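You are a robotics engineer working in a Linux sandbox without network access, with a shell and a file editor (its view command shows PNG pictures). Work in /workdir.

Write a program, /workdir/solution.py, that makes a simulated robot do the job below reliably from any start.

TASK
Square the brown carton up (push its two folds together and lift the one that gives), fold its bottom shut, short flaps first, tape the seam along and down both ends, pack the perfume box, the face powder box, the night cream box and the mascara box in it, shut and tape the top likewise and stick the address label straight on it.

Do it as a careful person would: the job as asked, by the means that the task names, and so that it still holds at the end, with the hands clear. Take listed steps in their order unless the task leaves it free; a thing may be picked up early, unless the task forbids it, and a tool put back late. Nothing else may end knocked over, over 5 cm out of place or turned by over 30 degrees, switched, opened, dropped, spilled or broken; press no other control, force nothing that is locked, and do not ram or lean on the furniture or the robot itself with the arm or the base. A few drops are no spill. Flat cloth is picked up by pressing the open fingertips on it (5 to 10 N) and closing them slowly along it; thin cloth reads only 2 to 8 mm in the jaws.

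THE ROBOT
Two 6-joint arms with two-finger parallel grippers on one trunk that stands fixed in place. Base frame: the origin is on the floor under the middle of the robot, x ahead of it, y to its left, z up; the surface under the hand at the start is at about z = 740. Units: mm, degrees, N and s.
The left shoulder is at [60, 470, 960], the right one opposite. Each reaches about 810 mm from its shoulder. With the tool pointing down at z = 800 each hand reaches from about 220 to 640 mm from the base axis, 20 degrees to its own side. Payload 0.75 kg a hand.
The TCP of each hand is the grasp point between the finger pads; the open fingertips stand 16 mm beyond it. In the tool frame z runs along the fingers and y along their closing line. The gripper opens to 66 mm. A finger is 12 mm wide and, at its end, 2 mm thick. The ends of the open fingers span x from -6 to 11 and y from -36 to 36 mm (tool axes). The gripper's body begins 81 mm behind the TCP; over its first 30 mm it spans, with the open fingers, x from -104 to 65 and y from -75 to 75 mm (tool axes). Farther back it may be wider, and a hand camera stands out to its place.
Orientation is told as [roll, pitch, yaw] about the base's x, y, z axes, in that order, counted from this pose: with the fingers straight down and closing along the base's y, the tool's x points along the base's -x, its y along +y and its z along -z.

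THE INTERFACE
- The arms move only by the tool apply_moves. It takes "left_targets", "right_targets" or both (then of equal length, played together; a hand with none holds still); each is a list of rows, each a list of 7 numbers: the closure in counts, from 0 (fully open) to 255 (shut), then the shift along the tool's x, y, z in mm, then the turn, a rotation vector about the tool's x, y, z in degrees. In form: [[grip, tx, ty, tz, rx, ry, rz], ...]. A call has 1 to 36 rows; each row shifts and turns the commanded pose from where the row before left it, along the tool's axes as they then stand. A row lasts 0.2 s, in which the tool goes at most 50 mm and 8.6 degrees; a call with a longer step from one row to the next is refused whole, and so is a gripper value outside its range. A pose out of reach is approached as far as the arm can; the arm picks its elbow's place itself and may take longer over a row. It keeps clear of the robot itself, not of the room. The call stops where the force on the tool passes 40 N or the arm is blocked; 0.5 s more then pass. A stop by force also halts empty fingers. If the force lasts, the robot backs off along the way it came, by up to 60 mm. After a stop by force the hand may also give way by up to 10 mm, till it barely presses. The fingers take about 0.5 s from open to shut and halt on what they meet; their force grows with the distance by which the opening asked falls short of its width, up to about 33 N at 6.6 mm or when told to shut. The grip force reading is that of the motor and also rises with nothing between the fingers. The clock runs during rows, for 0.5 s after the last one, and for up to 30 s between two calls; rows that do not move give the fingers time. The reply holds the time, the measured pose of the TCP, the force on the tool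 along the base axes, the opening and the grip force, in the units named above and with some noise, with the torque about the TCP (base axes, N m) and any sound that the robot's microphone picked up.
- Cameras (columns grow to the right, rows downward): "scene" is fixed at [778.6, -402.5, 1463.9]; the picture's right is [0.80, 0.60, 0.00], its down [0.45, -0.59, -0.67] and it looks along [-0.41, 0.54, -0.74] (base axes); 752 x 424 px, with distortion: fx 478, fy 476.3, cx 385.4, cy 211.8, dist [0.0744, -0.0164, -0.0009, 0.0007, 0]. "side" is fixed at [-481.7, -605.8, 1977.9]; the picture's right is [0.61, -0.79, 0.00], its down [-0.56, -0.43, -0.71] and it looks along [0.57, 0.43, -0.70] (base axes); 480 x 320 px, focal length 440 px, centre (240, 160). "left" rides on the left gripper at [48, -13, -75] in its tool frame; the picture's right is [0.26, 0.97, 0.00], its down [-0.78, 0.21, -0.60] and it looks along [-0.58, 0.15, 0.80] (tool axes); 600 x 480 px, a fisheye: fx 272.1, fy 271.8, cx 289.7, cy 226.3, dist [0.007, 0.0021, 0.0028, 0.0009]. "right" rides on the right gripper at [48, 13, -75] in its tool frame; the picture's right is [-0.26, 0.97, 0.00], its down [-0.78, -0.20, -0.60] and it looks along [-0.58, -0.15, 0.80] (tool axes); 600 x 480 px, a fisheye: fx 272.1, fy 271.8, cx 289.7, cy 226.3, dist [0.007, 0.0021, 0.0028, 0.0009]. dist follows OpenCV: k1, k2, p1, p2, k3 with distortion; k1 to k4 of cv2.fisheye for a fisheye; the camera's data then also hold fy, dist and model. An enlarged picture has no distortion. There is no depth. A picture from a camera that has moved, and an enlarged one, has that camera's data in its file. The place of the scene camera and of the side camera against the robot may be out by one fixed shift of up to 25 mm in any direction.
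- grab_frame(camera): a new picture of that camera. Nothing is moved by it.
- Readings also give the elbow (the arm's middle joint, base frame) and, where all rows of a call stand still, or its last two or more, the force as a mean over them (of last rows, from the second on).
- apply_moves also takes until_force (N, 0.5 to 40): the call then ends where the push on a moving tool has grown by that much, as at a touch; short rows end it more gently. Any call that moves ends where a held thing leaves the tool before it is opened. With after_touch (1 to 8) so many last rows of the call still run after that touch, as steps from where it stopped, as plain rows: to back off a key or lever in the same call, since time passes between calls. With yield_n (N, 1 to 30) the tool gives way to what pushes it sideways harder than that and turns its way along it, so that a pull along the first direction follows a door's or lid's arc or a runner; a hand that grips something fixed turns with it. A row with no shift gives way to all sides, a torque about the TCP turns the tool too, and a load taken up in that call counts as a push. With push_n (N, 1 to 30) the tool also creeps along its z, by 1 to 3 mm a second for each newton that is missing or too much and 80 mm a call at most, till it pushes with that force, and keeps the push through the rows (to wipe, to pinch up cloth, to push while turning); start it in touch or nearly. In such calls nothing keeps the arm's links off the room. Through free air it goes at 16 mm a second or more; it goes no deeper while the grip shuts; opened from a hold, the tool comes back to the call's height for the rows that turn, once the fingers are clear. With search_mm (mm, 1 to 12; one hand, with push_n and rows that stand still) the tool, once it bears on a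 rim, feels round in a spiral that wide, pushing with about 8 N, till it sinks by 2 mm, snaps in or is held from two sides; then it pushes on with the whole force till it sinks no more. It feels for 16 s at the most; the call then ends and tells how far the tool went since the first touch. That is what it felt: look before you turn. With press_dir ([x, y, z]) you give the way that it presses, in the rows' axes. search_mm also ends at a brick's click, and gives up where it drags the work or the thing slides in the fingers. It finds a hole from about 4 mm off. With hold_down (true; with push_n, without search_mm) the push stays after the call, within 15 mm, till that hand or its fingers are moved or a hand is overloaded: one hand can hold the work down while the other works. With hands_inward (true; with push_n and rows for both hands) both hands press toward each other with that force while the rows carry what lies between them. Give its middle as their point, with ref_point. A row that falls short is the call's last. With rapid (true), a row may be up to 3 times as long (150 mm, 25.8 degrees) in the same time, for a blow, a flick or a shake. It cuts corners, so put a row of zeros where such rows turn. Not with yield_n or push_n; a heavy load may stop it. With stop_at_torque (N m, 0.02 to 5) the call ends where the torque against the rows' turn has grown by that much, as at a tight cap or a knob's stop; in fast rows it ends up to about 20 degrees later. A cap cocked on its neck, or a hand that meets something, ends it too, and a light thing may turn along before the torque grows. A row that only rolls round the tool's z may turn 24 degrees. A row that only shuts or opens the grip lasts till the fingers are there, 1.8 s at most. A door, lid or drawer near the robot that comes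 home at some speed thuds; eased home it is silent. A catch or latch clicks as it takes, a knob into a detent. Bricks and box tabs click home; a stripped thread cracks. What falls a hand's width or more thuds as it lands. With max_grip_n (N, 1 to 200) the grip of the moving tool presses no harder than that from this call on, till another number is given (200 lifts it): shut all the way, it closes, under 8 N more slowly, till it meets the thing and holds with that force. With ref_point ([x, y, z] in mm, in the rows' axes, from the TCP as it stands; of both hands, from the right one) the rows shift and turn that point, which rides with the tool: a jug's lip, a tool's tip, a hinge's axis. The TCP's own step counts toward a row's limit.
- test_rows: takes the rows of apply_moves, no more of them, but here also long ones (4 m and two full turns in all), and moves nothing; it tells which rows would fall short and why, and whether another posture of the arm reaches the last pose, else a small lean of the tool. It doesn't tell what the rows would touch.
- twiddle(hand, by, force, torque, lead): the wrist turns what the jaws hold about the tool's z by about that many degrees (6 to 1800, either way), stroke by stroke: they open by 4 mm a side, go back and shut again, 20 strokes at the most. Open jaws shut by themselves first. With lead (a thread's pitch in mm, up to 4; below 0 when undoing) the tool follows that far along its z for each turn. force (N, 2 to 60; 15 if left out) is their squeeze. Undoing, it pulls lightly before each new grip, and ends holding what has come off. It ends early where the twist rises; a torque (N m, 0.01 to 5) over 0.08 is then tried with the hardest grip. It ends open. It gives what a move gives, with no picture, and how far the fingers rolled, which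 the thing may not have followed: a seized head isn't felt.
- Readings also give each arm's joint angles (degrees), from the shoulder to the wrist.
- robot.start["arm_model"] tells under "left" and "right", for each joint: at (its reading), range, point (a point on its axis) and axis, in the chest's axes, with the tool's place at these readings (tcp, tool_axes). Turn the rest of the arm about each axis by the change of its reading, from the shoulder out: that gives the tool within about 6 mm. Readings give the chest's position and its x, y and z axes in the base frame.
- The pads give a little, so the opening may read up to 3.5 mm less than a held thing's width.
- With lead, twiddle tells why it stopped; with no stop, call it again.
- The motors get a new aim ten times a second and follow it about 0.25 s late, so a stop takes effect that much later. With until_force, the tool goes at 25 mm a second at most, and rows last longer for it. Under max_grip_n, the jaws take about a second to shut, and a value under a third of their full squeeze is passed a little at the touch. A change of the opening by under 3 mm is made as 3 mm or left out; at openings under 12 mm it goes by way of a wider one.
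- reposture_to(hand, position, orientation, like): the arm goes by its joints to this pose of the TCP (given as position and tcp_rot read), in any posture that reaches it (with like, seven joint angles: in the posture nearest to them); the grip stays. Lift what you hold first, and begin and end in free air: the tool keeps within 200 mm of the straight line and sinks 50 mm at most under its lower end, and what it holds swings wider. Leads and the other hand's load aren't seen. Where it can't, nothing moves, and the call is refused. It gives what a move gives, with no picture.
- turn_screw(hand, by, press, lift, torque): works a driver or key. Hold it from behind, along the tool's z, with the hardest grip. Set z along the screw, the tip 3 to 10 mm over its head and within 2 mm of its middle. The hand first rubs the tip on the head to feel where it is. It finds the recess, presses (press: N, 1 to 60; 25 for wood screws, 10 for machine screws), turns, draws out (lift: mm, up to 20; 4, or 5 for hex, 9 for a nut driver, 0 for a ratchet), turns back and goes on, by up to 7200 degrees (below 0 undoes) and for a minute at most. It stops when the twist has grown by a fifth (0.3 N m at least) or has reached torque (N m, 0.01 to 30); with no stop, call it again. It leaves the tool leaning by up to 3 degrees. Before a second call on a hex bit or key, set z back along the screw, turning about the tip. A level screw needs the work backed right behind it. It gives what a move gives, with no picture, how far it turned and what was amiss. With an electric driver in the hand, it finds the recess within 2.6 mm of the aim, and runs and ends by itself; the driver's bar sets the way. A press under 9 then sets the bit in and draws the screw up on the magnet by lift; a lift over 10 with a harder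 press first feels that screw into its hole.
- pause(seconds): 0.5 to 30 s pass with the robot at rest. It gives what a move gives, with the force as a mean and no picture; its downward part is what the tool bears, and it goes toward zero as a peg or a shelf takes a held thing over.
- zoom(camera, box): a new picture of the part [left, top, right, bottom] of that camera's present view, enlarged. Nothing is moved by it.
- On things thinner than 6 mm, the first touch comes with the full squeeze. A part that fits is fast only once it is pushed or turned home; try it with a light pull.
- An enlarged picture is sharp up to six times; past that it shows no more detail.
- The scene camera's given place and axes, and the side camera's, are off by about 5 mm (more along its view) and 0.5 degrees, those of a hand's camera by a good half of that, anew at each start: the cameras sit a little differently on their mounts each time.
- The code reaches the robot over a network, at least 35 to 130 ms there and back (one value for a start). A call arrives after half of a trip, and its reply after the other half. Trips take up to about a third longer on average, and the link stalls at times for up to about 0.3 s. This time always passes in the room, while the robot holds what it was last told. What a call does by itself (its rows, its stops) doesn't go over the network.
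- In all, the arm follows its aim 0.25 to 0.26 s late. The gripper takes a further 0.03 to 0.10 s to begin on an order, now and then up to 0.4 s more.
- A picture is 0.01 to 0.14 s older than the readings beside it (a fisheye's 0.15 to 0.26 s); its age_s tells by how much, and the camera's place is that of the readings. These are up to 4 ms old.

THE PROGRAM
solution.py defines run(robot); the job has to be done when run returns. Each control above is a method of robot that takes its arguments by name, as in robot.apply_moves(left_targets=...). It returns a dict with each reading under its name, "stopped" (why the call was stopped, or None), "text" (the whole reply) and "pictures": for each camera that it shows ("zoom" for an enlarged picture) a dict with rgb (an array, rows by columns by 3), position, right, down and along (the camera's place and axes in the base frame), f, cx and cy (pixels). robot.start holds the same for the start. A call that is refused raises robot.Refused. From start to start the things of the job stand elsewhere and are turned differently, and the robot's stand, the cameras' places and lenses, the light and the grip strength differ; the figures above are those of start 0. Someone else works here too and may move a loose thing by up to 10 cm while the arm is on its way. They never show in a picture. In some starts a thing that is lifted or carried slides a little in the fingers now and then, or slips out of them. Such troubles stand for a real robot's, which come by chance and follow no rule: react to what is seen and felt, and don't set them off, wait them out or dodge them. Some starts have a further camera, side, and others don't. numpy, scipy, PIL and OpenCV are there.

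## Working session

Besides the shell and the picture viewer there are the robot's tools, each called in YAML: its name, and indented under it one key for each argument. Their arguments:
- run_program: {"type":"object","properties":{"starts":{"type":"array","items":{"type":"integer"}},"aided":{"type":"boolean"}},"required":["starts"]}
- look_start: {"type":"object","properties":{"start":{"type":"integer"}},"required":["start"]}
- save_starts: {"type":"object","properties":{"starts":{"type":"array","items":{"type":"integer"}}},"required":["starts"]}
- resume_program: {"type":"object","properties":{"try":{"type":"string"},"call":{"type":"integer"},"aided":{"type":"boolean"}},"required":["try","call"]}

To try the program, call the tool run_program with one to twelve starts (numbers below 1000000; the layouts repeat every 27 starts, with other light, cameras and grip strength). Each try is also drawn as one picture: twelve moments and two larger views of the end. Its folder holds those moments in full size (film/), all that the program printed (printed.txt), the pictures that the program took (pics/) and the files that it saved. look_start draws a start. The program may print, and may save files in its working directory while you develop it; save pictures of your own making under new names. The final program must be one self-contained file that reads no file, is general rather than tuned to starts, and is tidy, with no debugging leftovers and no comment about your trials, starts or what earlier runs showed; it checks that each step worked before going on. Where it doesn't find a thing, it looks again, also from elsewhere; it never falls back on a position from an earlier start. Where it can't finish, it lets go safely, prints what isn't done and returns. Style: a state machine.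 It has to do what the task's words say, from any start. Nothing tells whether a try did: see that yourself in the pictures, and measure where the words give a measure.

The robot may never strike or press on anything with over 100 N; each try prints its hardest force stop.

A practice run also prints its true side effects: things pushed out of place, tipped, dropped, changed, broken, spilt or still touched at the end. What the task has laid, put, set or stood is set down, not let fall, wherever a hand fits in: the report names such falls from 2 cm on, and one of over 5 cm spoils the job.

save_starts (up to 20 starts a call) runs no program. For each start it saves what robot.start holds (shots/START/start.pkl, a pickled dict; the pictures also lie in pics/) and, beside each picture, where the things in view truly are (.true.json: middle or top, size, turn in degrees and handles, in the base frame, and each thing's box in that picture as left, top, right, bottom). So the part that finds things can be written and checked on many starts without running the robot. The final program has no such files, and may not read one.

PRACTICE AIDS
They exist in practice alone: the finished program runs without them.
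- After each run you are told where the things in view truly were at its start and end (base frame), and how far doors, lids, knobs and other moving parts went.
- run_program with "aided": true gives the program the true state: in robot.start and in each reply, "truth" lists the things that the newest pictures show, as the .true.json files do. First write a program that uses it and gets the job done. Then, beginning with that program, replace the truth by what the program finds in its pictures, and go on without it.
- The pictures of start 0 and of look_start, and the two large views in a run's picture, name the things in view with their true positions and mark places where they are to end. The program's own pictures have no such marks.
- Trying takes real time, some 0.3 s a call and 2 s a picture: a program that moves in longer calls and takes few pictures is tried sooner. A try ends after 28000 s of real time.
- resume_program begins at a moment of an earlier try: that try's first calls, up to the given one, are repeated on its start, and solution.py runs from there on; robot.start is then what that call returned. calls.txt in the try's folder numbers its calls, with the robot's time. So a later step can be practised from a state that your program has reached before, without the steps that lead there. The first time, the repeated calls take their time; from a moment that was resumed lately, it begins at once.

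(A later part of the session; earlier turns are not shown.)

```bash
cd /workdir; cat dev/p_2room.py
```

```text
# ---------------------------------------------------------------- keeping clear

def shell(x0, x1, y0, y1, z0, z1, pitch=22.0):
    """Points all over the faces of a block, as balls of no size."""
    axes = [np.linspace(a, b, int(np.ceil((b - a) / pitch)) + 1) for a, b in ((x0, x1), (y0, y1), (z0, z1))]
    grid = np.stack(np.meshgrid(*axes, indexing="ij"), -1).reshape(-1, 3)
    grid = grid[((grid == grid.min(0)) | (grid == grid.max(0))).any(1)]
    return np.c_[grid, np.zeros(len(grid))]


PALM = np.vstack([shell(-24, 28, -75, 75, -111, -77), shell(20, 68, -28, 28, -98, -72),
                  shell(-104, -44, -22, 22, -152, -105), shell(-44, -20, -22, 22, -105, -85),
                  [[0, 0, -135, 32], [0, 0, -165, 32], [0, 0, -200, 38]]])


def fingers(width):
    """Balls along the edges of both fingers at this opening."""
    balls = []
    for t in np.linspace(0, 1, 5):
        for x in (-1 - 24 * t, 10 + 20 * t):
            for y in (width / 2, width / 2 + 2 + 26 * t):
                balls += [[x, y, 16 - 76 * t, 0], [x, -y, 16 - 76 * t, 0]]
    return vec(balls)


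class Block:
    """A box in the room: its middle pose and its size."""

    def __init__(self, pose, size):
        self.pose, self.size = pose, vec(size)

    def distance(self, points):
        d = np.abs((points - self.pose.p) @ self.pose.R) - self.size / 2
        return np.linalg.norm(np.maximum(d, 0), axis=-1) + np.minimum(d.max(-1), 0)


class Group:
    """Blocks taken as one thing."""

    def __init__(self, blocks):
        self.blocks = blocks

    def distance(self, points):
        return np.min([block.distance(points) for block in self.blocks], 0)


def placed(pose, balls):
    return np.c_[pose @ balls[:, :3], balls[:, 3]]


def balls_of(blocks):
    return np.vstack([placed(b.pose, shell(*np.outer(b.size, (-0.5, 0.5)).ravel())) for b in blocks])


def swept(poses, width=0.0):
    """Balls of the hand at all these poses."""
    hand = np.vstack([PALM, fingers(width)])
    return np.vstack([placed(pose, hand) for pose in poses])


def thinned(balls, pitch=12.0):
    return balls[np.unique(np.round(balls / pitch), axis=0, return_index=True)[1]]


def gap(thing, balls):
    return (thing.distance(balls[:, :3]) - balls[:, 3]).min()


PARK = vec(0, -20, 100, 0, 80, 0)      # joint angles at which an arm is out of the way


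class Room:
    """What the arms have to keep clear of, and ways round it."""

    def __init__(self, rig):
        self.rig = rig
        self.blocks = {"table": Block(Pose((700, 0, TABLE - 50)), (1000, 3000, 100)),
                       "deck": Block(Pose((-122, 0, 738)), (600, 3000, 200))}
        self.carried = {arm: np.zeros((0, 4)) for arm in rig.arms}
        self.random = np.random.default_rng(0)

    def body(self, arm, q, width=None):
        """The arm, its hand and what it carries, as balls (x, y, z, radius)."""
        pose, joints, _ = arm.chain(q)
        width = (66 if arm.grip < 200 else arm.width) if width is None else width
        hand = np.vstack([PALM, fingers(width), self.carried[arm]])
        t = np.linspace(0, 1, 8)[:, None]
        links = np.vstack([joints[1] + (joints[2] - joints[1]) * t[4:], joints[2] + (joints[4] - joints[2]) * t])
        return np.vstack([placed(pose, hand), np.c_[links, np.full(len(links), 36.0)]])

    def gaps(self, arm, q, width=None, other=None, but=()):
        """The distance from the arm at these joint angles to each thing, and to the balls of the other arm."""
        balls = self.body(arm, q, width)
        gaps = {name: gap(block, balls) for name, block in self.blocks.items() if name not in but}
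        if other is not None:
            gaps["other arm"] = (cdist(balls[:, :3], other[:, :3]) - balls[:, 3:] - other[:, 3]).min() - 8
        return gaps

    def free(self, balls, but=("table",)):
        """The least distance from these balls to a thing."""
        Room.worst = min((gap(block, balls), name) for name, block in self.blocks.items() if name not in but)[1]  # DEV
        return min(gap(block, balls) for name, block in self.blocks.items() if name not in but)

    def partner(self, arm):
        other = self.rig.right if arm is self.rig.left else self.rig.left
        return self.body(other, other.q_goal)

    def clearance(self, arm, qs, width=None, other=None, but=()):
        return min(min(self.gaps(arm, q, width, other, but).values()) for q in qs)

    def route(self, arm, goal, width=None, margin=30.0):
        """Joint angles to pass on a free way to the goal."""
        other, start = self.partner(arm), arm.q_goal
        ends = [self.gaps(arm, q, width, other) for q in (start, goal)]

        def free(q):
            away = [np.abs(q - end).max() for end in (start, goal)]
            gaps = self.gaps(arm, q, width, other)
            wide_berth = min(gaps.values()) - 40 if len(self.carried[arm]) else gaps["other arm"]
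            if abs(q[4]) < STRETCHED + 2 and wide_berth < 110 and away[0] > 15:      # a change of posture would be refused
                return False
            return all(d >= min(margin, *(e[name] - 4 + 0.4 * a for e, a in zip(ends, away))) for name, d in gaps.items())

        def joined(a, b):
            n = int(np.abs((b - a) * (1, 1, 1, 0.5, 0.5, 0.3)).sum() / 2.5) + 2
            return all(free(a + t * (b - a)) for t in self.random.permutation(np.linspace(0, 1, n)))

        if len(self.carried[arm]):      # a straight line tilts the load least
            line = arm.follow(dense([arm.fk(start), arm.fk(goal)], 20), start)
            if line is not None and np.abs(line[-1] - goal).max() < 5 and np.abs(line[:, 4]).min() > STRETCHED and all(map(free, line)):
                return [*line[4:-2:4], goal]
        if joined(start, goal):
            return [goal]
        trees = [[start]], [[goal]]
        for attempt in range(3000):
            spread = vec(20, 25, 25, 30, 30, 30) * min(self.random.uniform(0.3, 1.6), 0.3 + attempt / 60)
            a, b = self.random.permutation([start, goal, PARK] if attempt > 100 else [start, goal])[:2]
            q = a + self.random.random() * (b - a) + spread * self.random.normal(size=6)
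            q = np.clip(q, arm.limits[:, 0] + 8, arm.limits[:, 1] - 8)
            tcp = arm.fk(q).p
            if not (150 < tcp[0] < 680 and tcp[2] < 1300 and abs(q[0]) < 85 and free(q)):
                continue
            links = []
            for tree in trees:
                near = sorted(tree, key=lambda way: np.abs(way[-1] - q).sum())[:3]
                links.append(next((way for way in near if joined(way[-1], q)), None))
            if links[0] and links[1]:
                print("   route", arm.name, attempt) if attempt > 150 else 0  # DEV
                return links[0][1:] + [q] + links[1][::-1]
            for tree, way in zip(trees, links):
                if way:
                    tree.append(way + [q])
        raise Trouble("no free way for the %s arm" % arm.name)

    def travel(self, arm, q, grip=None):
        """Take the arm to these joint angles without touching anything."""
        for tries_left in (2, 1, 0):
            try:
                for stop in self.route(arm, q, None if grip is None else 66):
                    self.rig.swing(arm, stop, grip)
                return
            except Stopped as why:
                print("travel", arm.name, why, arm.q, stop)  # DEV
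                if not tries_left:
                    raise

    def choose(self, arm, paths, width=None, but=(), enough=15.0):
        """Of several paths, the first that is clear enough, or the clearest: (its number, joint angles, clearance)."""
        best = None
        for rank, ways in enumerate(paths):
            if not all(arm.slack(pose) > 8 for pose in ways):
                continue
            for qs in arm.entries(dense(ways)):
                room = self.clearance(arm, qs, width, None, but)
                flip = (qs[0, 4] < 0) * (14 if len(self.carried[arm]) and arm.q_goal[4] > 0 else 2)
                score = min(room, enough) - 0.3 * rank - 0.004 * np.abs(qs[0] - arm.q_goal).sum() - flip
                if best is None or score > best[0]:
                    best = score, rank, qs, room
            if best and best[3] > enough - 0.3 * rank:
                break
        if best is None:
            raise Trouble("the %s arm has no posture for its way" % arm.name)
        return best[1:]

    def enter(self, arm, paths, grip, but=("carton", "table")):
        """Go to the beginning of the best of these paths; returns its number."""
        rank, qs, room = self.choose(arm, paths, None if grip is None else 66 * (1 - grip / 255), but)
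        print("   enter", arm.name, rank, qs[0].round(), qs[-1].round(), round(room))  # DEV
        if room < -4:
            raise Trouble("no room for the %s hand" % arm.name)
        self.travel(arm, qs[0], grip)
        return rank
```

```bash
cd /workdir; cat dev/core.py
```

```text
import re
from collections import Counter
from itertools import product

import cv2
import numpy as np
from scipy.ndimage import binary_opening, distance_transform_edt, map_coordinates
from scipy.optimize import least_squares
from scipy.spatial.distance import cdist
from scipy.spatial.transform import Rotation

TABLE = 740.0
EX, EY, EZ = np.eye(3)
TOOL_DOWN = np.diag([-1.0, 1.0, -1.0])
STRETCHED = 12.0    # rows stall where the wrist is bent less than this
NO_LOAD = 0.0, np.zeros(3)      # a load's mass and its middle in the tool's frame


class Trouble(Exception):
    """A step did not work."""


class Stopped(Trouble):
    """An arm was stopped on its way."""


# ---------------------------------------------------------------- geometry

def vec(*a):
    return np.array(a if len(a) > 1 else a[0], float)


def unit(v):
    v = vec(v)
    return v / np.linalg.norm(v)


def cross(a, b):
    return np.array([a[1] * b[2] - a[2] * b[1], a[2] * b[0] - a[0] * b[2], a[0] * b[1] - a[1] * b[0]])


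def rot(v):
    """Rotation matrix of a rotation vector in degrees."""
    return cv2.Rodrigues(np.radians(vec(v)))[0]


def rotvec(R):
    return Rotation.from_matrix(R).as_rotvec(degrees=True)


def tool_axes(z, x=None, y=None):
    """Tool orientation from the fingers' direction and a rough x or y axis."""
    z = unit(z)
    if x is None:
        x = cross(vec(y), z)
    x = unit(vec(x) - z * (vec(x) @ z))
    return np.stack([x, cross(z, x), z], 1)


def sind(a):
    return np.sin(np.radians(a))


def cosd(a):
    return np.cos(np.radians(a))


def wrap(a, period=360.0):
    return (a + period / 2) % period - period / 2


class Pose:
    """A place and an orientation."""

    def __init__(self, p=(0, 0, 0), R=None):
        self.p = vec(p)
        self.R = np.eye(3) if R is None else R

    def __matmul__(self, o):
        if isinstance(o, Pose):
            return Pose(self.p + self.R @ o.p, self.R @ o.R)
        return vec(o) @ self.R.T + self.p

    def inv(self):
        return Pose(-self.R.T @ self.p, self.R.T)

    def shifted(self, d):
        return Pose(self.p + vec(d), self.R)

    def back(self, d):
        return Pose(self.p - d * self.R[:, 2], self.R)

    def turned(self, v, about):
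        Q = rot(v)
        return Pose(vec(about) + Q @ (self.p - vec(about)), Q @ self.R)

    def toward(self, o, t):
        return Pose(self.p + t * (o.p - self.p), rot(t * rotvec(o.R @ self.R.T)) @ self.R)

    def gap(self, o):
        return np.linalg.norm(o.p - self.p), np.linalg.norm(rotvec(o.R @ self.R.T))


# ---------------------------------------------------------------- arms

class Arm:
    """One arm: kinematics, its joints' give and friction, and where it was last told to be."""

    JOINTS = [0, 1, 3, 4, 5, 6]
    GIVE = vec(0.68, 0.22, 0.2, 0.9, 0.45, 4.8)          # degrees per N m

    def __init__(self, name, start):
        m, chest = start["arm_model"][name], vec(start["chest position"])
        self.name, self.side = name, 1 if name == "left" else -1
        self.at = vec(m["at"])[self.JOINTS]
        self.limits = vec(m["range"])[self.JOINTS]
        self.points = vec(m["point"])[self.JOINTS] + chest
        self.axes = np.array([unit(m["axis"][i]) for i in self.JOINTS])
        u, _, vt = np.linalg.svd(vec(m["tool_axes"]).T)
        self.home = Pose(vec(m["tcp"]) + chest, u @ vt)
        self.lengths = np.linalg.norm(np.diff([*self.points[[1, 2, 4]], self.home.p], axis=0), axis=1)
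        self.offset = np.zeros(6)    # true joint angles less those read
        self.skew = np.zeros(6)      # how the camera sits off its given place
        self.table_tone = vec(-0.26, 0.03, 5.05)
        self.load = NO_LOAD
        self.grip = 0
        self.friction = vec(0.1, 0.65, 0.39, 0.14, 0.17, 0.17)      # degrees by which a moving joint trails
        self.lag = np.zeros(6)      # the way each joint last moved
        self.trim = np.zeros(6)
        self.read(start)
        self.guess_aim()
        self.q_goal = self.q + self.offset

    def chain(self, q):
        R, t, points, axes = np.eye(3), np.zeros(3), np.empty((6, 3)), np.empty((6, 3))
        turn = self.axes * np.radians(q - self.at)[:, None]
        for i in range(6):
            points[i], axes[i] = R @ self.points[i] + t, R @ self.axes[i]
            R = R @ cv2.Rodrigues(turn[i])[0]
            t = points[i] - R @ self.points[i]
        return Pose(R @ self.home.p + t, R @ self.home.R), points, axes

    def fk(self, q):
        return self.chain(q)[0]

    def ik(self, goal, q, rounds=40):
        """Joint angles for a pose, from a first guess, and by how much they miss it."""
        q = vec(q)
        for _ in range(rounds):
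            pose, points, axes = self.chain(q)
            e = np.concatenate([goal.p - pose.p, 200 * np.radians(rotvec(goal.R @ pose.R.T))])
            if e @ e < 0.002:
                break
            J = np.vstack([np.cross(axes, pose.p - points).T, 200 * axes.T])
            d = np.degrees(J.T @ np.linalg.solve(J @ J.T + 30 * np.eye(6), e))
            q = np.clip(q + d * min(1, 20 / np.abs(d).max()), *self.limits.T)
        return q, np.linalg.norm(e)

    def wrist(self, goal):
        """From the shoulder to the wrist, for this pose of the tool."""
        return goal.back(self.lengths[2]).p - self.points[1]

    def slack(self, goal):
        """How much reach is left at this pose, before the elbow is straight or the shoulder on its stop."""
        (a, b, _), w = self.lengths, self.wrist(goal)
        lowest = 78.7 - (self.limits[1, 1] - 3)
        elbow = a * vec(cosd(lowest), sind(lowest))
        far = b - np.linalg.norm((np.hypot(*w[:2]), w[2]) - elbow) if w[2] < elbow[1] else np.inf
        return min(a + b - np.linalg.norm(w), far)

    def postures(self, goal):
        """The joint angles that reach a pose with the elbow up: one set for each way of the wrist."""
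        (a, b, _), w = self.lengths, self.wrist(goal)
        d = np.linalg.norm(w)
        if not 80 < d < a + b - 1:
            return []
        rise = np.degrees(np.arcsin(w[2] / d))
        upper = rise + np.degrees(np.arccos((a * a + d * d - b * b) / (2 * a * d)))
        fore = rise - np.degrees(np.arccos((b * b + d * d - a * a) / (2 * b * d)))
        heading = np.degrees(np.arctan2(w[1], w[0]))
        M = (rot(heading * EZ) @ rot(-fore * EY)).T @ goal.R @ rot(-90 * EY)
        roll, pitch, twist = np.degrees([np.arctan2(M[1, 0], -M[2, 0]), np.arccos(np.clip(M[0, 0], -1, 1)),
                                         np.arctan2(M[0, 1], M[0, 2])])
        out = []
        for sign, half in ((1, 0), (-1, 180)):
            q = vec(-self.side * heading, 78.7 - upper, 11.3 + upper - fore,
                    wrap(half - self.side * roll), sign * pitch, wrap(half - self.side * twist))
            if np.all(q > self.limits[:, 0]) and np.all(q < self.limits[:, 1]):
                out.append(q)
        return out

    def follow(self, poses, q):
        """The joint angles along a path, beginning near q; None if the arm cannot follow it."""
        out = []
        for pose in poses:
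            q_new, miss = self.ik(pose, q, 12)
            if miss > 1 or (out and np.abs(q_new - q).max() > 25):
                return None
            q = q_new
            out.append(q)
        return np.array(out)

    def entries(self, poses):
        """The ways in which the arm can follow a path, the one with the least swing first."""
        ways = [self.follow(poses, q) for q in self.postures(poses[0])]
        ways = [w for w in ways if w is not None and np.abs(w[:, 4]).min() > STRETCHED + 2
                and np.all(np.abs(vec(w, w - self.offset) - self.limits.mean(1)) < np.ptp(self.limits, axis=1) / 2 - 3)]
        return sorted(ways, key=lambda w: np.abs(w[0] - self.q_goal).sum() + np.abs(np.diff(w, axis=0)).sum())

    def read(self, reply):
        n = self.name
        turn = Rotation.from_euler("xyz", reply[n + "_tcp_rot"], degrees=True).as_matrix()
        self.reading = Pose(reply[n + "_position"], turn @ TOOL_DOWN)
        self.q = self.ik(self.reading, vec(reply[n + "_joint angles"])[self.JOINTS], 3)[0]
        self.width = reply[n + "_width"]
        self.force = vec(reply.get(n + "_mean force", reply[n + "_contact_force"]))
        self.moment = vec(reply[n + "_moment"])

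    @property
    def pose(self):
        """Where the tool truly is."""
        return self.fk(self.q + self.offset)

    def sag(self, q, push=None):
        """How far the joints give under the arm's weight, its load and a push of the tool."""
        pose, P, axes = self.chain(q)
        weights = [(0.4 * P[1] + 0.6 * P[2], 0.48, 2), (0.4 * P[2] + 0.6 * P[3], 0.2, 3),
                   (0.4 * P[3] + 0.6 * P[4], 0.25, 4), (P[5], 0.07, 5), (pose.back(110).p, 0.42, 6),
                   (pose @ self.load[1], self.load[0], 6)]
        forces = [(at, -9.81 * kg * EZ, n) for at, kg, n in weights]
        if push is not None:
            forces.append((pose @ push[1], -vec(push[0]), 6))
        torque = np.zeros(6)
        for at, f, n in forces:
            torque[:n] += np.sum(axes[:n] * np.cross(at - P[:n], f), 1) / 1000
        return self.GIVE * torque

    def solve(self, track):
        """The joint angles for a track of poses or joint angles, from where the arm is."""
        q, out = self.q_goal, []
        for goal in track:
            q, miss = self.ik(goal, q) if isinstance(goal, Pose) else (goal, 0)
            if miss > 6:
                raise Trouble("the %s arm does not reach %s" % (self.name, goal.p.round()))
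            out.append(q)
        return out

    def rows(self, angles, grips, pushes):
        """Rows that take the true arm through these joint angles; notes the new aim."""
        q, rows = self.q_goal, []
        for q_new, grip, push in zip(angles, grips, pushes):
            self.lag = np.clip(self.lag + (q_new - q) / 0.12, -1, 1)
            q = q_new
            self.q_aim = q - self.offset - self.sag(q, push) + self.friction * self.lag + self.trim
            aim = self.fk(self.q_aim)
            step = self.aim.inv() @ aim
            shift, turn = step.p, rotvec(step.R)
            scale = min(1, 49.5 / max(np.linalg.norm(shift), 1e-6), 8.5 / max(np.linalg.norm(turn), 1e-6))
            self.aim = self.aim @ Pose(shift * scale, rot(turn * scale))
            self.grip = self.grip if grip is None else grip
            rows.append([int(self.grip)] + (np.r_[shift, turn] * scale).tolist())
        self.q_goal = q
        return rows

    def learn(self):
        """After a move through free air, put what is left of the miss down to trim and friction."""
        miss = self.q_goal - self.offset - self.q
        if np.abs(miss).max() < 2.5:
            print("   learn", self.name, (miss * 100).round(), self.lag, (self.trim * 100).round(), (self.friction * 100).round()) if LOUD else 0  # DEV
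            moved = np.abs(self.lag) == 1
            self.trim = np.clip(self.trim + 0.5 * miss * moved, -1.5, 1.5)
            self.friction = np.clip(self.friction + 0.25 * miss * moved * self.lag, 0, 1.5)
            self.lag = np.where(np.abs(miss) > 0.05, np.sign(miss), self.lag)

    def guess_aim(self):
        """Work out the aim from the force that the motors report."""
        pose, P, axes = self.chain(self.q)
        torque = np.sum(axes * (np.cross(pose.p - P, self.force) / 1000 + self.moment), 1)
        self.q_aim = self.q - self.sag(self.q) - self.GIVE * torque
        self.aim = self.fk(self.q_aim)
        self.q_goal, self.lag = self.q + self.offset, np.zeros(6)

    @property
    def goal(self):
        """Where the tool was last sent."""
        return self.fk(self.q_goal)


def sample(start, ways, step, turn=6.0):
    """Poses along straight legs through the ways, at most so far apart."""
    out = []
    for way in ways:
        mm, deg = start.gap(way)
        n = max(1, int(np.ceil(max(mm / step, deg / turn))))
        out += [start.toward(way, (i + 1) / n) for i in range(n)]
        start = way
    return out


def dense(ways, step=25.0):
    return [ways[0]] + sample(ways[0], ways[1:], step, 8.0)


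class Rig:
    """Both arms, moved in true coordinates."""

    def __init__(self, robot):
        self.robot = robot
        self.left, self.right = Arm("left", robot.start), Arm("right", robot.start)
        self.arms = (self.left, self.right)
        self.heard = Counter()

    def note(self, reply):
        for line in reply["text"].splitlines():
            if line.startswith("heard"):
                self.heard.update(re.findall("[a-z]+", line))
        for arm in self.arms:
            arm.read(reply)
        return reply

    def play(self, tracks, grips=None, pushes=None, free=False, **options):
        """Play lists of poses, one pose a row, on one or both arms."""
        n = max(len(t) for t in tracks.values())

        def padded(items):
            items = items if isinstance(items, list) else [items]
            return items + items[-1:] * (n - len(items))

        angles = {arm: arm.solve(padded(track)) for arm, track in tracks.items()}
        rows = {arm: arm.rows(qs, padded((grips or {}).get(arm)), padded((pushes or {}).get(arm)))
                for arm, qs in angles.items()}
        for i in range(0, n, 36):
            targets = {arm.name + "_targets": r[i:i + 36] for arm, r in rows.items()}
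            stopped = self.note(self.robot.apply_moves(**targets, **options))["stopped"]
            if stopped:
                self.regain(stopped, *self.arms)
        if free:
            for arm in tracks:
                arm.learn()

    def regain(self, why, *arms):
        """After a stop, find out what these arms now aim at."""
        self.note(self.robot.pause(seconds=0.8))
        for arm in arms:
            arm.guess_aim()
        raise Trouble(why) if "left the tool" in why else Stopped(why)

    def move(self, arm, *ways, step=30.0, turn=6.0, grip=None, push=None, **options):
        self.play({arm: sample(arm.goal, ways, step, turn)}, {arm: grip}, {arm: push}, **options)

    def move_all(self, ways, step=30.0, turn=6.0, **options):
        self.play({arm: sample(arm.goal, way, step, turn) for arm, way in ways.items()}, **options)

    def settle(self, goals, within=1.0):
        """Go to these poses in free air and take out what the joints' friction leaves."""
        for _ in range(4):
            self.move_all({arm: [goal] for arm, goal in goals.items()}, 15.0, free=True)
            if all(arm.pose.gap(goal)[0] < within for arm, goal in goals.items()):
                break

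    def swing(self, arm, q, grip=None):
        """Go to these joint angles, all joints turning evenly."""
        line = np.linspace(arm.q_goal, q, 41)
        stretched = np.flatnonzero(np.abs(line[:, 4]) < STRETCHED)
        if len(stretched):
            first, last = line[np.clip(stretched[[0, -1]] + (-1, 1), 0, 40)]
            self.glide(arm, first, grip)
            for stop in np.linspace(first, last, int(np.abs(last - first).max() / 60) + 2)[1:]:
                self.reposture(arm, stop)
        self.glide(arm, q, grip)

    def glide(self, arm, q, grip):
        n = int(np.abs(q - arm.q_goal).sum() / 3) + 2
        track, last = [], arm.q_goal
        for t in np.linspace(0, 1, n)[1:]:
            here = arm.q_goal + t * (q - arm.q_goal)
            mm, deg = arm.fk(last).gap(arm.fk(here))
            if mm > 25 or deg > 4.5 or np.abs(here - last).max() > 5 or t == 1:
                track.append(here)
                last = here
        self.play({arm: track}, {arm: grip}, free=True)
        self.confirm(arm)

    def reposture(self, arm, q):
        """Take the wrist through its stretched position, where rows would stall."""
        arm.rows([q], [None], [None])
        arm.aim = arm.fk(arm.q_aim)
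        turn = Rotation.from_matrix(arm.aim.R @ TOOL_DOWN).as_euler("xyz", degrees=True)
        try:
            self.note(self.robot.reposture_to(hand=arm.name, position=arm.aim.p.tolist(), orientation=turn.tolist(),
                                              like=np.insert(arm.q_aim, 2, 0).tolist()))
        except self.robot.Refused as why:
            self.regain(str(why), arm)
        self.confirm(arm)

    def confirm(self, arm):
        mm, deg = arm.pose.gap(arm.goal)
        if mm > 20 or deg > 12 or np.abs(arm.q + arm.offset - arm.q_goal).max() > 20:
            self.regain("the %s arm is not where it was sent" % arm.name, arm)

    def set_grip(self, grips, force=200):
        """Open or shut the fingers, pressing no harder than the force."""
        for arm, grip in grips.items():
            arm.grip = grip
        rows = {arm.name + "_targets": [[int(grip), 0, 0, 0, 0, 0, 0]] for arm, grip in grips.items()}
        self.note(self.robot.apply_moves(**rows, max_grip_n=force))


def opening(width):
    """The grip value for an opening in mm."""
    return round(255 * (1 - min(width, 66) / 66))
```

```bash
cd /workdir; cat dev/p_5ways.py dev/p_5yplan.py
```

```text
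# ---------------------------------------------------------------- the hands' ways

TIP, CORNER = vec(4, 0, 16), vec(-1, 0, 16)      # of the fingertips, in the tool's frame
OPEN, SHUT = 0, 255
RIGHT, FAR, LEFT, NEAR = ALL_FLAPS = range(4)
ON_FLAPS, ON_BOTTOM = 116.0, 47.4      # height of the carton's middle as it stands on the one or the other
LID = LONG_HINGE + CARD      # from the middle up to the face of the shut flaps


def leaning(azimuth, lean):
    """The direction downward that leans so far toward an azimuth."""
    return rot(azimuth * EZ) @ vec(sind(lean), 0, -cosd(lean))


def touch(point, z, x=-EZ, tip=TIP):
    """The tool with its fingertip at a point and its fingers along z."""
    return Pose(point, tool_axes(z, x)) @ Pose(-vec(tip))


def stepped(keys, n):
    """Rows of numbers that go from key to key, in n steps each."""
    return [vec(a) + (vec(b) - vec(a)) * (i + 1) / n for a, b in zip(keys, keys[1:]) for i in range(n)]


BOX_LEANS = 0, 15, 28, 36, 42, 48


def box_grip(box, lean, turn=0.0, shift=None):
    """The tool's pose on a box, in the frame of its foot; fingers that lean toward its x take a long box by its near end."""
    shift = -np.ptp(box.size[:2]) * min(lean / 60, 0.52) if shift is None else shift
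    hand = Pose((shift, 0, box.size[2] / 2 + 4), rot(-lean * EY) @ TOOL_DOWN) @ Pose((-4, 0, -10))
    return Pose(R=rot(turn * EZ)) @ hand


def nudging(arm, box, side, turn, swing):
    """Shut fingers that turn a box by pushing on the end of one of its four sides, in the frame of its foot, and where that leaves it."""
    along, out = np.roll(box.size[:2], side) / 2
    end, heading = np.sign(turn) * (along - 8), bearing(arm, box.place) + swing
    pivot = -(along ** 2 + out ** 2) / 3.5 / end * EX
    hands = []
    for angle in np.linspace(0, turn, 5):
        frame = box.foot @ Pose(R=rot(90 * side * EZ)) @ Pose().turned(angle * EZ, pivot)
        behind = max(-frame.R[:, 1] @ rot(heading * EZ) @ EX, 0)      # there the finger's back meets the upper edge
        point = frame @ vec(end, -out - (4 + 11 * behind if angle else 12), box.size[2] - 10)
        lean = np.interp(distance(arm, point), (600, 680, 700, 725), (10, 32, 40, 49))
        hands.append(box.foot.inv() @ touch(point, leaning(heading, lean)))
    return from_above(hands[0], 45) + hands[1:] + [hands[-1].shifted(30 * EZ)], box.at((*frame.p[:2], box.place[2] + 0.8 * turn))


def distance(arm, point):
    """How far a point is from the arm's shoulder, seen from above."""
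    return np.linalg.norm(point[:2] - arm.points[1][:2])


def bearing(arm, point):
    """The direction from the arm's shoulder to a point."""
    return np.degrees(np.arctan2(point[1] - arm.points[1][1], point[0] - arm.points[1][0]))


def from_above(pose, height=60.0):
    return [pose.shifted(height * EZ), pose]


def off_the_table(hand):
    """The hand's pose, raised if its fingertips would press on the table."""
    return hand.shifted(max(TABLE - swept([hand], 20)[:, 2].min(), 0) * EZ)


def head_on(pose, *backs):
    return [pose.back(d) for d in backs] + [pose]


def drag_offset(arm, start, end):
    return vec(-26, 97, 0) if arm.side > 0 else -100 * rot(bearing(arm, (start + end) / 2) * EZ) @ EX


def dragging(arm, start, end, offset, lean):
    """A fingertip on the flat carton, this far off its middle at half way, as that goes from one place to another."""
    middle = lying((start + end) / 2, TABLE + 10)
    spot = middle.p + offset
    n = int(max(np.linalg.norm((end - start)[:2]) / 12, abs(end[2] - start[2]) / 6)) + 1
    return [touch(lying(x, TABLE + 10) @ (middle.inv() @ spot), leaning(bearing(arm, spot), lean))
            for x in [start] + stepped([start, end], n)]


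FOLD_JAWS = 12.0      # with one finger on the table, the other then meets the right fold at its hinge
FOLD_TIPS = vec(CORNER, (4, FOLD_JAWS / 2 + 2, 16))
SQUARING = [(2, 16, 0, 23, 35), (8, 16, 0, 23, 35), (16, 15, 0.5, 23, 35), (30, 13.5, 2, 27, 35), (45, 10.5, 3.5, 38, 36),
            (60, 8, 4, 40, 39), (75, 6, 4.5, 40, 42), (90, 4, 5.5, 42, 44), (104, 2.5, 7, 45, 46)]
"""Shear, push along and down, lean of the left and of the right hand."""
OVERBENDING = [(104, 2, 7, 0), (120, 1, 7, 0), (137, 0, 6, 0), (137, 0, 6, 0), (118, 0, 2, 0), (100, 0, 0, 10), (90, 0, 0, 40)]
"""Shear, push along and down, and how far the finger is off the carton."""


def squaring(key, rests=(4.3, 9.2), folds=(170, -170)):
    """Both hands at the flat carton, as the right one lifts its fold; they began at these heights and places."""
    shear, _, _, lean_left, lean_right = key
    lifted = (rot(-shear * EX) - rot(-2 * EX)) @ vec(0, -WIDTH, 0)
    return (touch((0, folds[0], rests[0] + 10 * (sind(lean_left) - sind(23))), leaning(-90, lean_left), -EZ, FOLD_TIPS[0]),
            touch((0, folds[1], rests[1]) + lifted, leaning(90, lean_right), -EX, FOLD_TIPS[1]))


def overbending(key, fold=170):
    """The left hand on the upper wall of the lying carton, whose left fold is at this place."""
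    shear, _, _, off = key
    return touch((0, fold - 150 - WIDTH * cosd(shear), 8 + WIDTH * sind(shear) + off), leaning(-90, 32), tip=vec(10, 0, 16))


def round_the_top(fold=170):
    """The left hand from its fold to above the upper wall."""
    below = [touch((0, fold + y, z), leaning(-90, 45), tip=CORNER) for y, z in ((12, 16), (52, 100), (60, 170))]
    return below + [overbending((104, 0, 0, 25), fold)]


def flap_frame(which, angle):
    """An upper flap in the carton's frame: x along its hinge, y inward, z from the hinge to the free edge."""
    turn = rot(90 * which * EZ)
    return Pose(turn @ vec(0, -(WIDTH, LENGTH)[which % 2] / 2, (LONG_HINGE, SHORT_HINGE)[which % 2]), turn @ rot(-angle * EX))


def flap_grip(which, angle, along=-70.0, lean=50.0, reach=50.0):
    """The tool's pose with a long flap between its fingers."""
    return flap_frame(which, angle) @ Pose((along, -1.7, reach), tool_axes(leaning(0, lean), -EZ))


CREASED, SPRUNG = 33.0, 14.0      # a short flap is first bent this far, and springs back to here
TRAPPING, AJAR = 65.0, 32.0      # a long flap keeps both short ones level at this angle, and springs back to here
HALF_OPEN = 47.0      # a flap that has been folded down springs back to here


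def creasing(which, angle, shear=90.0):
    """The left hand on a short flap, leaning from its own side."""
    side = 1 if which == NEAR else -1
    return flap_grip(which, angle, 10 * side, 13 * side, 56).turned((shear - 90) * EZ, flap_frame(which, 0).p)


def on_flap(which, angle, along, reach, off):
    """A point off an upper flap's outer face."""
    return flap_frame(which, angle) @ vec(along, -CARD - off, reach)


def into_flap(which, angle, newtons):
    return newtons * flap_frame(which, angle).R[:, 1]


FOLDING = [(CREASED, 5), (50, 4.5), (68, 3.5), (90, 2.5), (104, 2.5), (92, 1.5)]      # a short flap's angle and the push it takes


def held_wall(shear):
    """From the middle of the sheared carton to where it would be if it were square, its right wall staying put."""
    return Pose(WIDTH / 2 * (EY - vec(cosd(shear), sind(shear), 0)))


def lifting_grip(angle=0.0):
    """The right hand on the flap by which it stands the carton up."""
    return flap_grip(RIGHT, angle, -35, 45, 56)


def on_far_flap(angle, off=0.0, back=0.0):
    """The left hand, open along the seam, with its far finger on the far flap; it may be moved back along the seam."""
    point = on_flap(FAR, angle, 15, 52, off)
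    return touch(point - (back + 33 + 2 * sind(min(angle, 90))) * EX, leaning(-90, 8), -EY)


def on_near_flap(angle, off=0.0):
    point = on_flap(NEAR, angle, -15, np.interp(angle, (50, 90), (52, 43)), off + 3.5)
    return touch(point, leaning(0, 50))


def on_left_flap(angle, off=0.0):
    """The left hand, shut, on the left flap or beside it; a flap that leans out meets the fingers with its edge."""
    point = on_flap(LEFT, angle, 20, 52, 2 - min(angle, 0) / 5)
    return touch(point + off * EY, leaning(-115, 38))


def straddling(angle=90.0, along=50.0):
    """The right hand, open, as it pushes the right flap down and lands with a finger on each long flap."""
    point = on_flap(RIGHT, angle, along, 52, 0)
    return touch(point + 18 * EY, leaning(58, 48))


def beside_seam():
    """The right hand, open, on the right flap and out of the gun's way."""
    return touch((10, -59, LID), leaning(84, 58))


def tongs(arm, off=0.0, along=-57.0):
    """A hand, half open, with both fingertips on a long wall; at this corner it stays higher than the feeder as the carton tips."""
    return touch((along, arm.side * (WIDTH / 2 + CARD + off), 33), -arm.side * EY)


GUN_GRIP = Pose((47, 0, -11), TOOL_DOWN)      # in the gun's frame
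ROLLER, ROLLER_RADIUS, ROLL_RIM = vec(234.2, -32.8, 0), 12.5, vec(120, 80.5, -26)
GUN_LOAD = 0.33, GUN_GRIP.inv() @ vec(132, 12, 0)
ENDS = LENGTH / 2 + CARD + ROLLER_RADIUS      # the roller's middle as it runs on an end wall
TOP = LID + ROLLER_RADIUS      # and on the shut flaps


def slipped(x):
    """The hand's pose on the gun after that has shifted and turned in the fingers."""
    return GUN_GRIP @ Pose().turned(x[3:], (4, 0, -11)).shifted(x[:3])


def gun_at(s, z, tilt):
    """The gun in the carton's frame, its roller on the seam's line and its handle raised by the tilt.

    At the near end it is swung a little, which keeps the forearm's roll off its stop."""
    axes = np.stack([-vec(cosd(tilt), 0, sind(tilt)), vec(-sind(tilt), 0, cosd(tilt)), EY], 1)
    return Pose((s, 0, z), rot(np.interp(s, (-ENDS - 14, -ENDS, -55), (-5, -2, 0)) * EZ) @ axes) @ Pose(-ROLLER)


def gun_rising(gun, slide):
    """The gun as it is rolled up over the rim of its tape, which keeps its weight off the fingers."""
    return [(gun @ Pose().turned(-80 * t * EX, ROLL_RIM)).shifted(-slide * t * EY) for t in np.linspace(0, 1, 19)]


def gun_aloft(gun):
    """The gun upright and nose down, above the place where it lay."""
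    hand = lying(place_of(gun)) @ gun_at(0, 0, 50) @ GUN_GRIP
    return Pose((*np.minimum((gun @ GUN_GRIP.p)[:2], (400, 350)), TABLE + 370), hand.R) @ GUN_GRIP.inv()


LEG = 45.0      # of tape down each end
UP_THE_END = [(-ENDS, LID - depth, 80, *push) for depth, *push in ((LEG, 4, 0), (LEG, 7, 0), (LEG, 7, 0), (28, 7, 2.5), (11, 7, 3))]
ONTO_THE_LID = [(-ENDS, LID + 2, 80, 2, 3), (-ENDS + 2, LID + 20, 80, 0, 3), (-98, LID + 18, 80, 1, 1), (-94, TOP, 80, 2, -4),
                (-82, TOP, 80, 2, -6)]
ALONG_THE_SEAM = [(s, TOP, tilt, 2, -6) for s, tilt in ((-60, 78), (-35, 74), (-10, 67), (15, 58), (40, 49), (60, 41), (78, 32), (95, 24))]
OVER_THE_EDGE = [(99, TOP, 22, 2, 0), (ENDS + 4, TOP, 20, 1, 0), (ENDS + 3, LID - 6, 20, 0, -1.5), (ENDS, LID - 8, 20, -7, -1.5)]
CUTTING = [(ENDS, LID - LEG, 20, -2, 0), (ENDS + 2, LID - LEG + 3, 45, -2, 0), (ENDS + 8, LID - LEG + 6, 62, -2, 0),
           (ENDS + 40, LID - LEG + 14, 62, 0, 0)]
"""The roller's place along the seam and its height, the gun's tilt, and the roller's push along the seam and upward."""
TAPING = [(-ENDS - 14, LID + 40, 80), (-ENDS - 14, LID - LEG, 80)] + [
    key[:3] for key in UP_THE_END + ONTO_THE_LID + ALONG_THE_SEAM + OVER_THE_EDGE + CUTTING]


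def tipping(share):
    """The carton's middle, from where it stood on its flaps to where it lies on its far end."""
    return Pose((0, 0, np.interp(share, (0, 0.25, 0.75, 1), (ON_FLAPS, 160, 160, LENGTH / 2 + CARD))),
                rot(np.interp(share, (0.15, 0.85), (0, 90)) * EY))


def righting(share):
    """The middle of the carton, now with its open end up, from where it lay on one end to where it stands."""
    return Pose((0, 0, np.interp(share, (0, 0.2, 0.6, 0.8, 1), (LENGTH / 2 + CARD, 130, 125, 75, ON_BOTTOM + 2))),
                rot(np.interp(share, (0.15, 0.85), (-90, 0)) * EY))


def righting_grip(angle=0.0, lean=45.0):
    """The left hand on the flap by which it sets the carton on its bottom."""
    return flap_grip(LEFT, angle, -55, lean, 54) @ Pose(R=rot(180 * EZ))


def spreading(angle, off=0.0):
    """The right hand, shut, inside the right flap."""
    point = on_flap(RIGHT, angle, 0, 52, -CARD - 3 - off)
    return touch(point, leaning(15, 42))


SPREAD, WIDE = -75.0, -37.0      # the long flaps are bent out this far, and spring back to here
FLOOR = 2 * CARD - ON_BOTTOM
PACKING = {"perfume box": (-34, 0, 14), "face powder box": (45, 14, 0), "night cream box": (45, 14, 0), "mascara box": (-34, 0, 14)}
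"""Where along the seam each box's pile is; the hand's lean and its shift along the box."""


def packing_grip(box, turn=0.0):
    _, lean, shift = PACKING[box.name]
    return box_grip(box, lean, turn, shift)


LABEL_PLACE = Pose((0, -FLAP / 2, LID), rot(180 * EZ))      # in the carton's frame


def label_grip(lean, azimuth=0.0, roll=1, height=0.0):
    """The right hand with the label's free edge between its fingertips, in the label's frame."""
    return touch((9, 0, height), leaning(180 + azimuth, 90 - lean), roll * rot(azimuth * EZ) @ EY)


def labelling(azimuth, roll):
    """The right hand as it comes down with the label, lays it on and slides off it."""
    hands = [label_grip(27, azimuth, roll, height) for height in (60, 28, 5)]
    return hands + [hands[-1].back(50)]


def on_label(along, height=0.0):
    """The left hand with both fingertips on the label."""
    return LABEL_PLACE @ touch((along, 0, height), leaning(0, 15), EZ)


# ---------------------------------------------------------------- sharing out the table

def station_work(left, right):
    """Each hand's poses at the station, in its frame, and the balls of the carton and the gun as they move there."""
    poses, things = {left: [], right: []}, []
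    for middle, wide in ((Pose(ON_FLAPS * EZ), 0), (Pose(ON_BOTTOM * EZ), WIDE)):
        guns = [middle @ gun_at(*key) for key in TAPING[::2] + TAPING[-4:]]
        poses[left] += [gun @ GUN_GRIP for gun in guns]
        poses[left] += [middle @ p for p in (creasing(FAR, 0), on_far_flap(SPRUNG, 25), on_far_flap(108), on_left_flap(wide, 25), on_left_flap(90))]
        poses[right] += [middle @ p for p in (on_near_flap(0, 25), on_near_flap(108), straddling(), beside_seam(),
                                              flap_grip(RIGHT, wide, lean=60), flap_grip(RIGHT, TRAPPING, lean=60))]
        things += carton_blocks(middle, up=(2 * wide, 0, 2 * wide, 0), down=(90 * bool(wide),) * 4)
        things += [block for gun in guns for block in gun_blocks(gun)]
    poses[left] += [tipping(0) @ tongs(left, 15), righting(1) @ righting_grip(SPREAD)]
    poses[right] += [tipping(0) @ tongs(right, 15), tipping(0) @ lifting_grip(), righting(1) @ spreading(0), righting(1) @ spreading(SPREAD)]
    return poses, balls_of(things)


def turning_work(left, right):
    """The same for turning the carton over."""
    shares = np.linspace(0.5, 1, 5)
    poses = {arm: [tipping(share) @ tongs(arm, 15) for share in shares] for arm in (left, right)}
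    poses[left].append(righting(0) @ righting_grip())
    return poses, balls_of([block for share in shares for block in carton_blocks(tipping(share), up=(90,) * 4)])


def squaring_work(left, right):
    """The same for squaring the carton and taking it up, in the frame of the flat carton."""
    poses = dict(zip((left, right), map(list, zip(*[squaring(key, folds=(178, -178)) for key in SQUARING]))))
    poses[left] += round_the_top()
    poses[right] += [lying_middle(Pose((x, 0, 0)), 90) @ lifting_grip() for x in (-45, 0)]
    rising = [block for shear in (*range(10, 50, 4), 135) for block in flat_carton(Pose(-8 * EY), shear)]
    return poses, balls_of(flat_carton(Pose()) + rising)


class Work:
    """What a piece of work sweeps, to be tried at several places."""

    def __init__(self, poses, balls):
        self.poses = poses
        self.balls = thinned(np.vstack([balls] + [swept(p, 30) for p in poses.values()]))

    def at(self, place):
        return placed(lying(place), self.balls)

    def slack(self, place):
        frame = lying(place)
        return min(arm.slack(frame @ pose) for arm, poses in self.poses.items() for pose in poses)


class Plan:
    """Where the carton is squared, where it is packed, how it gets there and where the boxes wait."""

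    def __init__(self, rig, room, edge, flat, gun):
        self.rig, self.room, self.edge = rig, room, edge
        packing, opening_up, turning = (Work(*work(*rig.arms)) for work in (station_work, squaring_work, turning_work))
        self.station = self.best(product(range(375, 490, 10), range(30, 200, 15), range(14, 33, 2)), (395, 90, 24),
                                 lambda x: self.station_margins(x, packing))
        self.square = self.best(product(range(400, 550, 10), range(-15, 125, 15), range(-20, 21, 5)), (490, 40, 0),
                                lambda x: self.square_margins(x, opening_up))
        self.turning = self.best(product(range(400, 520, 10), range(0, 150, 15), range(0, 31, 6)), self.station,
                                 lambda x: self.turning_margins(x, turning))
        self.open_carton = Group(carton_blocks(lying(self.station, TABLE + ON_BOTTOM), up=(WIDE, 0, WIDE, 0)))
        stops = self.drag_stops(flat)
        hands = [hand for arm in rig.arms for leg in zip(stops, stops[1:]) for hand in dragging(arm, *leg, drag_offset(arm, *leg), 13)]
        self.busy = np.vstack([packing.at(self.station), opening_up.at(self.square), turning.at(self.turning),
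                               self.gun_sweep(gun, self.slide(gun)), self.drag_sweep(stops), swept(hands)])
        self.busy = self.busy[self.busy[:, 2] - self.busy[:, 3] < TABLE + 70]

    @staticmethod
    def best(places, liked, margins):
        """The place whose least margin is greatest, and that lies near the one liked."""
        def cost(x):
            return 0.04 * np.linalg.norm((vec(x) - liked) * (1, 1, 3))

        best, worth = None, -np.inf
        for place in sorted(places, key=cost):
            least = 15.0
            for margin in margins(vec(place)):
                least = min(least, margin)
                if least - cost(place) <= worth:
                    break
            else:
                best, worth = vec(place), least - cost(place)
        print("   best", best, vec(list(margins(best))).round(), Room.worst)  # DEV
        return best

    def station_margins(self, place, packing):
        left = self.rig.left
        near, far = (lying(place, TABLE + z) @ gun_at(*key[:3]) @ GUN_GRIP for z, key in ((ON_BOTTOM, UP_THE_END[0]), (ON_FLAPS, CUTTING[0])))
        yield place[0] - self.edge - 55
        yield 540 - np.hypot(*left.wrist(far)[:2]) - 0.2 * (105 - place[1])      # farther out the shoulder does not lift the gun
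        yield max([3 * (172 - q[3] % 360 + min(left.offset[3], 0)) for q in left.postures(near) if q[4] > 0] + [-99])
        yield packing.slack(place) - 5
        yield self.room.free(packing.at(place))

    def square_margins(self, place, work):
        yield place[0] - self.edge - 95
        yield work.slack(place) - 20
        yield self.room.free(work.at(place))
        hand = lying_middle(lying(place), 85) @ held_wall(85) @ lifting_grip()
        yield 15 if self.rig.right.entries(dense([hand.shifted((-45, 0, 50)), hand.shifted(-45 * EX), hand, hand.shifted(130 * EZ)])) else -30

    def turning_margins(self, place, work):
        yield place[0] - self.edge - 110
        yield work.slack(place) - 10
        yield self.room.free(work.at(place))

    def slide(self, gun):
        """How far the gun has to be drawn away from the wall as it is raised."""
        return next((s for s in range(60, 220, 20) if gap(self.room.blocks["wall"], self.gun_sweep(gun, s)) > 20), 220)

    @staticmethod
    def gun_sweep(gun, slide):
        poses = gun_rising(gun, slide)
        poses = poses[::3] + sample(poses[-1], [gun_aloft(gun)], 40, 15)
        return np.vstack([swept([p @ GUN_GRIP for p in poses], 66)] + [balls_of(gun_blocks(p)) for p in poses])

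    @staticmethod
    def drag_sweep(stops):
        rim = shell(-116, 116, -172, 172, 10, 10, 15)
        rim = rim[(np.abs(rim[:, :2]) > (115, 171)).any(1)]
        return np.vstack([placed(lying(x), rim) for a, b in zip(stops, stops[1:])
                          for x in stepped([a, b], int(np.abs((b - a) * (1, 1, 3)).max() / 12) + 1)])

    def drag_stops(self, flat):
        """The places by way of which the flat carton gets to where it is squared."""
        goal = vec(*self.square[:2], flat[2] + wrap(self.square[2] - flat[2]))

        def by_way_of(p):
            return [flat, vec(*p, flat[2]), vec(*p, goal[2]), goal]

        ways = [[flat, goal]] + [by_way_of(p) for p in product(np.arange(self.edge + 70, 560, 20), range(-80, 171, 25))]
        way = max(ways, key=lambda way: min(self.room.free(self.drag_sweep(way), ("table", "carton")), 12)
                  - 0.02 * np.linalg.norm(np.diff(way, axis=0)[:, :2], axis=1).sum() - 0.3 * len(way))
        return [flat] + [stop for a, b in zip(way, way[1:]) for stop in stepped([a, b], int(abs(b[2] - a[2]) / 60) + 1)]

    def grip_room(self, arm, box):
        """By how much the arm's best grip on a box is within its reach and clear of other things."""
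        hands = [box.foot @ box_grip(box, *way) for way in product(BOX_LEANS, box.turns)]
        return max(min(arm.slack(hand) - 14, self.room.free(swept([hand], 66), (box.name, "table", "carton")) + 2) for hand in hands)

    def pushes(self, arm, box):
        """The pushes after which the arm has more room to grip a box, the best first."""
        pushes = [nudging(arm, box, side, share * box.period, swing) for share in (0.4, -0.4, 0.25, -0.25, 0.1, -0.1)
                  for side in range(0, 4, box.period // 90) for swing in (0, 15, -15, 28, -28)]
        gains = vec([self.grip_room(arm, pushed) for _, pushed in pushes]) - self.grip_room(arm, box)
        Plan.tried = pushes; print("   room", self.grip_room(arm, box), "gains", np.sort(gains.round())[::-5])  # DEV
        return [pushes[i][0] for i in np.argsort(-gains, kind="stable") if gains[i] > 3]

    def hand_room(self, box, grip, *things):
        """How much room the left hand has for this grip on a box, with these things in place of the carton."""
        hand = box.foot @ grip
        balls = swept(head_on(hand, 45), 66)
        bent = max([q[4] - 10 for q in self.rig.left.postures(hand) if abs(q[5]) < 160] + [-99])
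        return min(bent, self.rig.left.slack(hand) - 15, self.room.free(balls, (box.name, "table", "carton")),
                   *[gap(thing, balls) - 8 for thing in things])

    def packing_room(self, box):
        return max(self.hand_room(box, packing_grip(box, turn), self.open_carton) for turn in box.turns)

    def waiting_room(self, box, *grips):
        """By how much a box keeps out of the work, and leaves room to pack it and for these other grips."""
        yield corners([box])[:, 0].min() - self.edge - 5
        yield self.rig.left.slack(box.foot @ box_grip(box, 0)) - 25
        yield gap(box, self.busy)
        yield self.room.free(balls_of([box]), (box.name, "table", "carton")) - 8
        yield self.packing_room(box)
        yield from (self.hand_room(box, grip) for grip in grips)

    def waiting_place(self, box, grip):
        places = [(x, y, bearing(self.rig.left, (x, y)) + turn)
                  for x, y, turn in product(range(250, 660, 15), range(120, 640, 15), (0, -40, 40, -80, 80))]
        return box.at(self.best(places, (330, 450, 0), lambda x: self.waiting_room(box.at(x), grip)))
```

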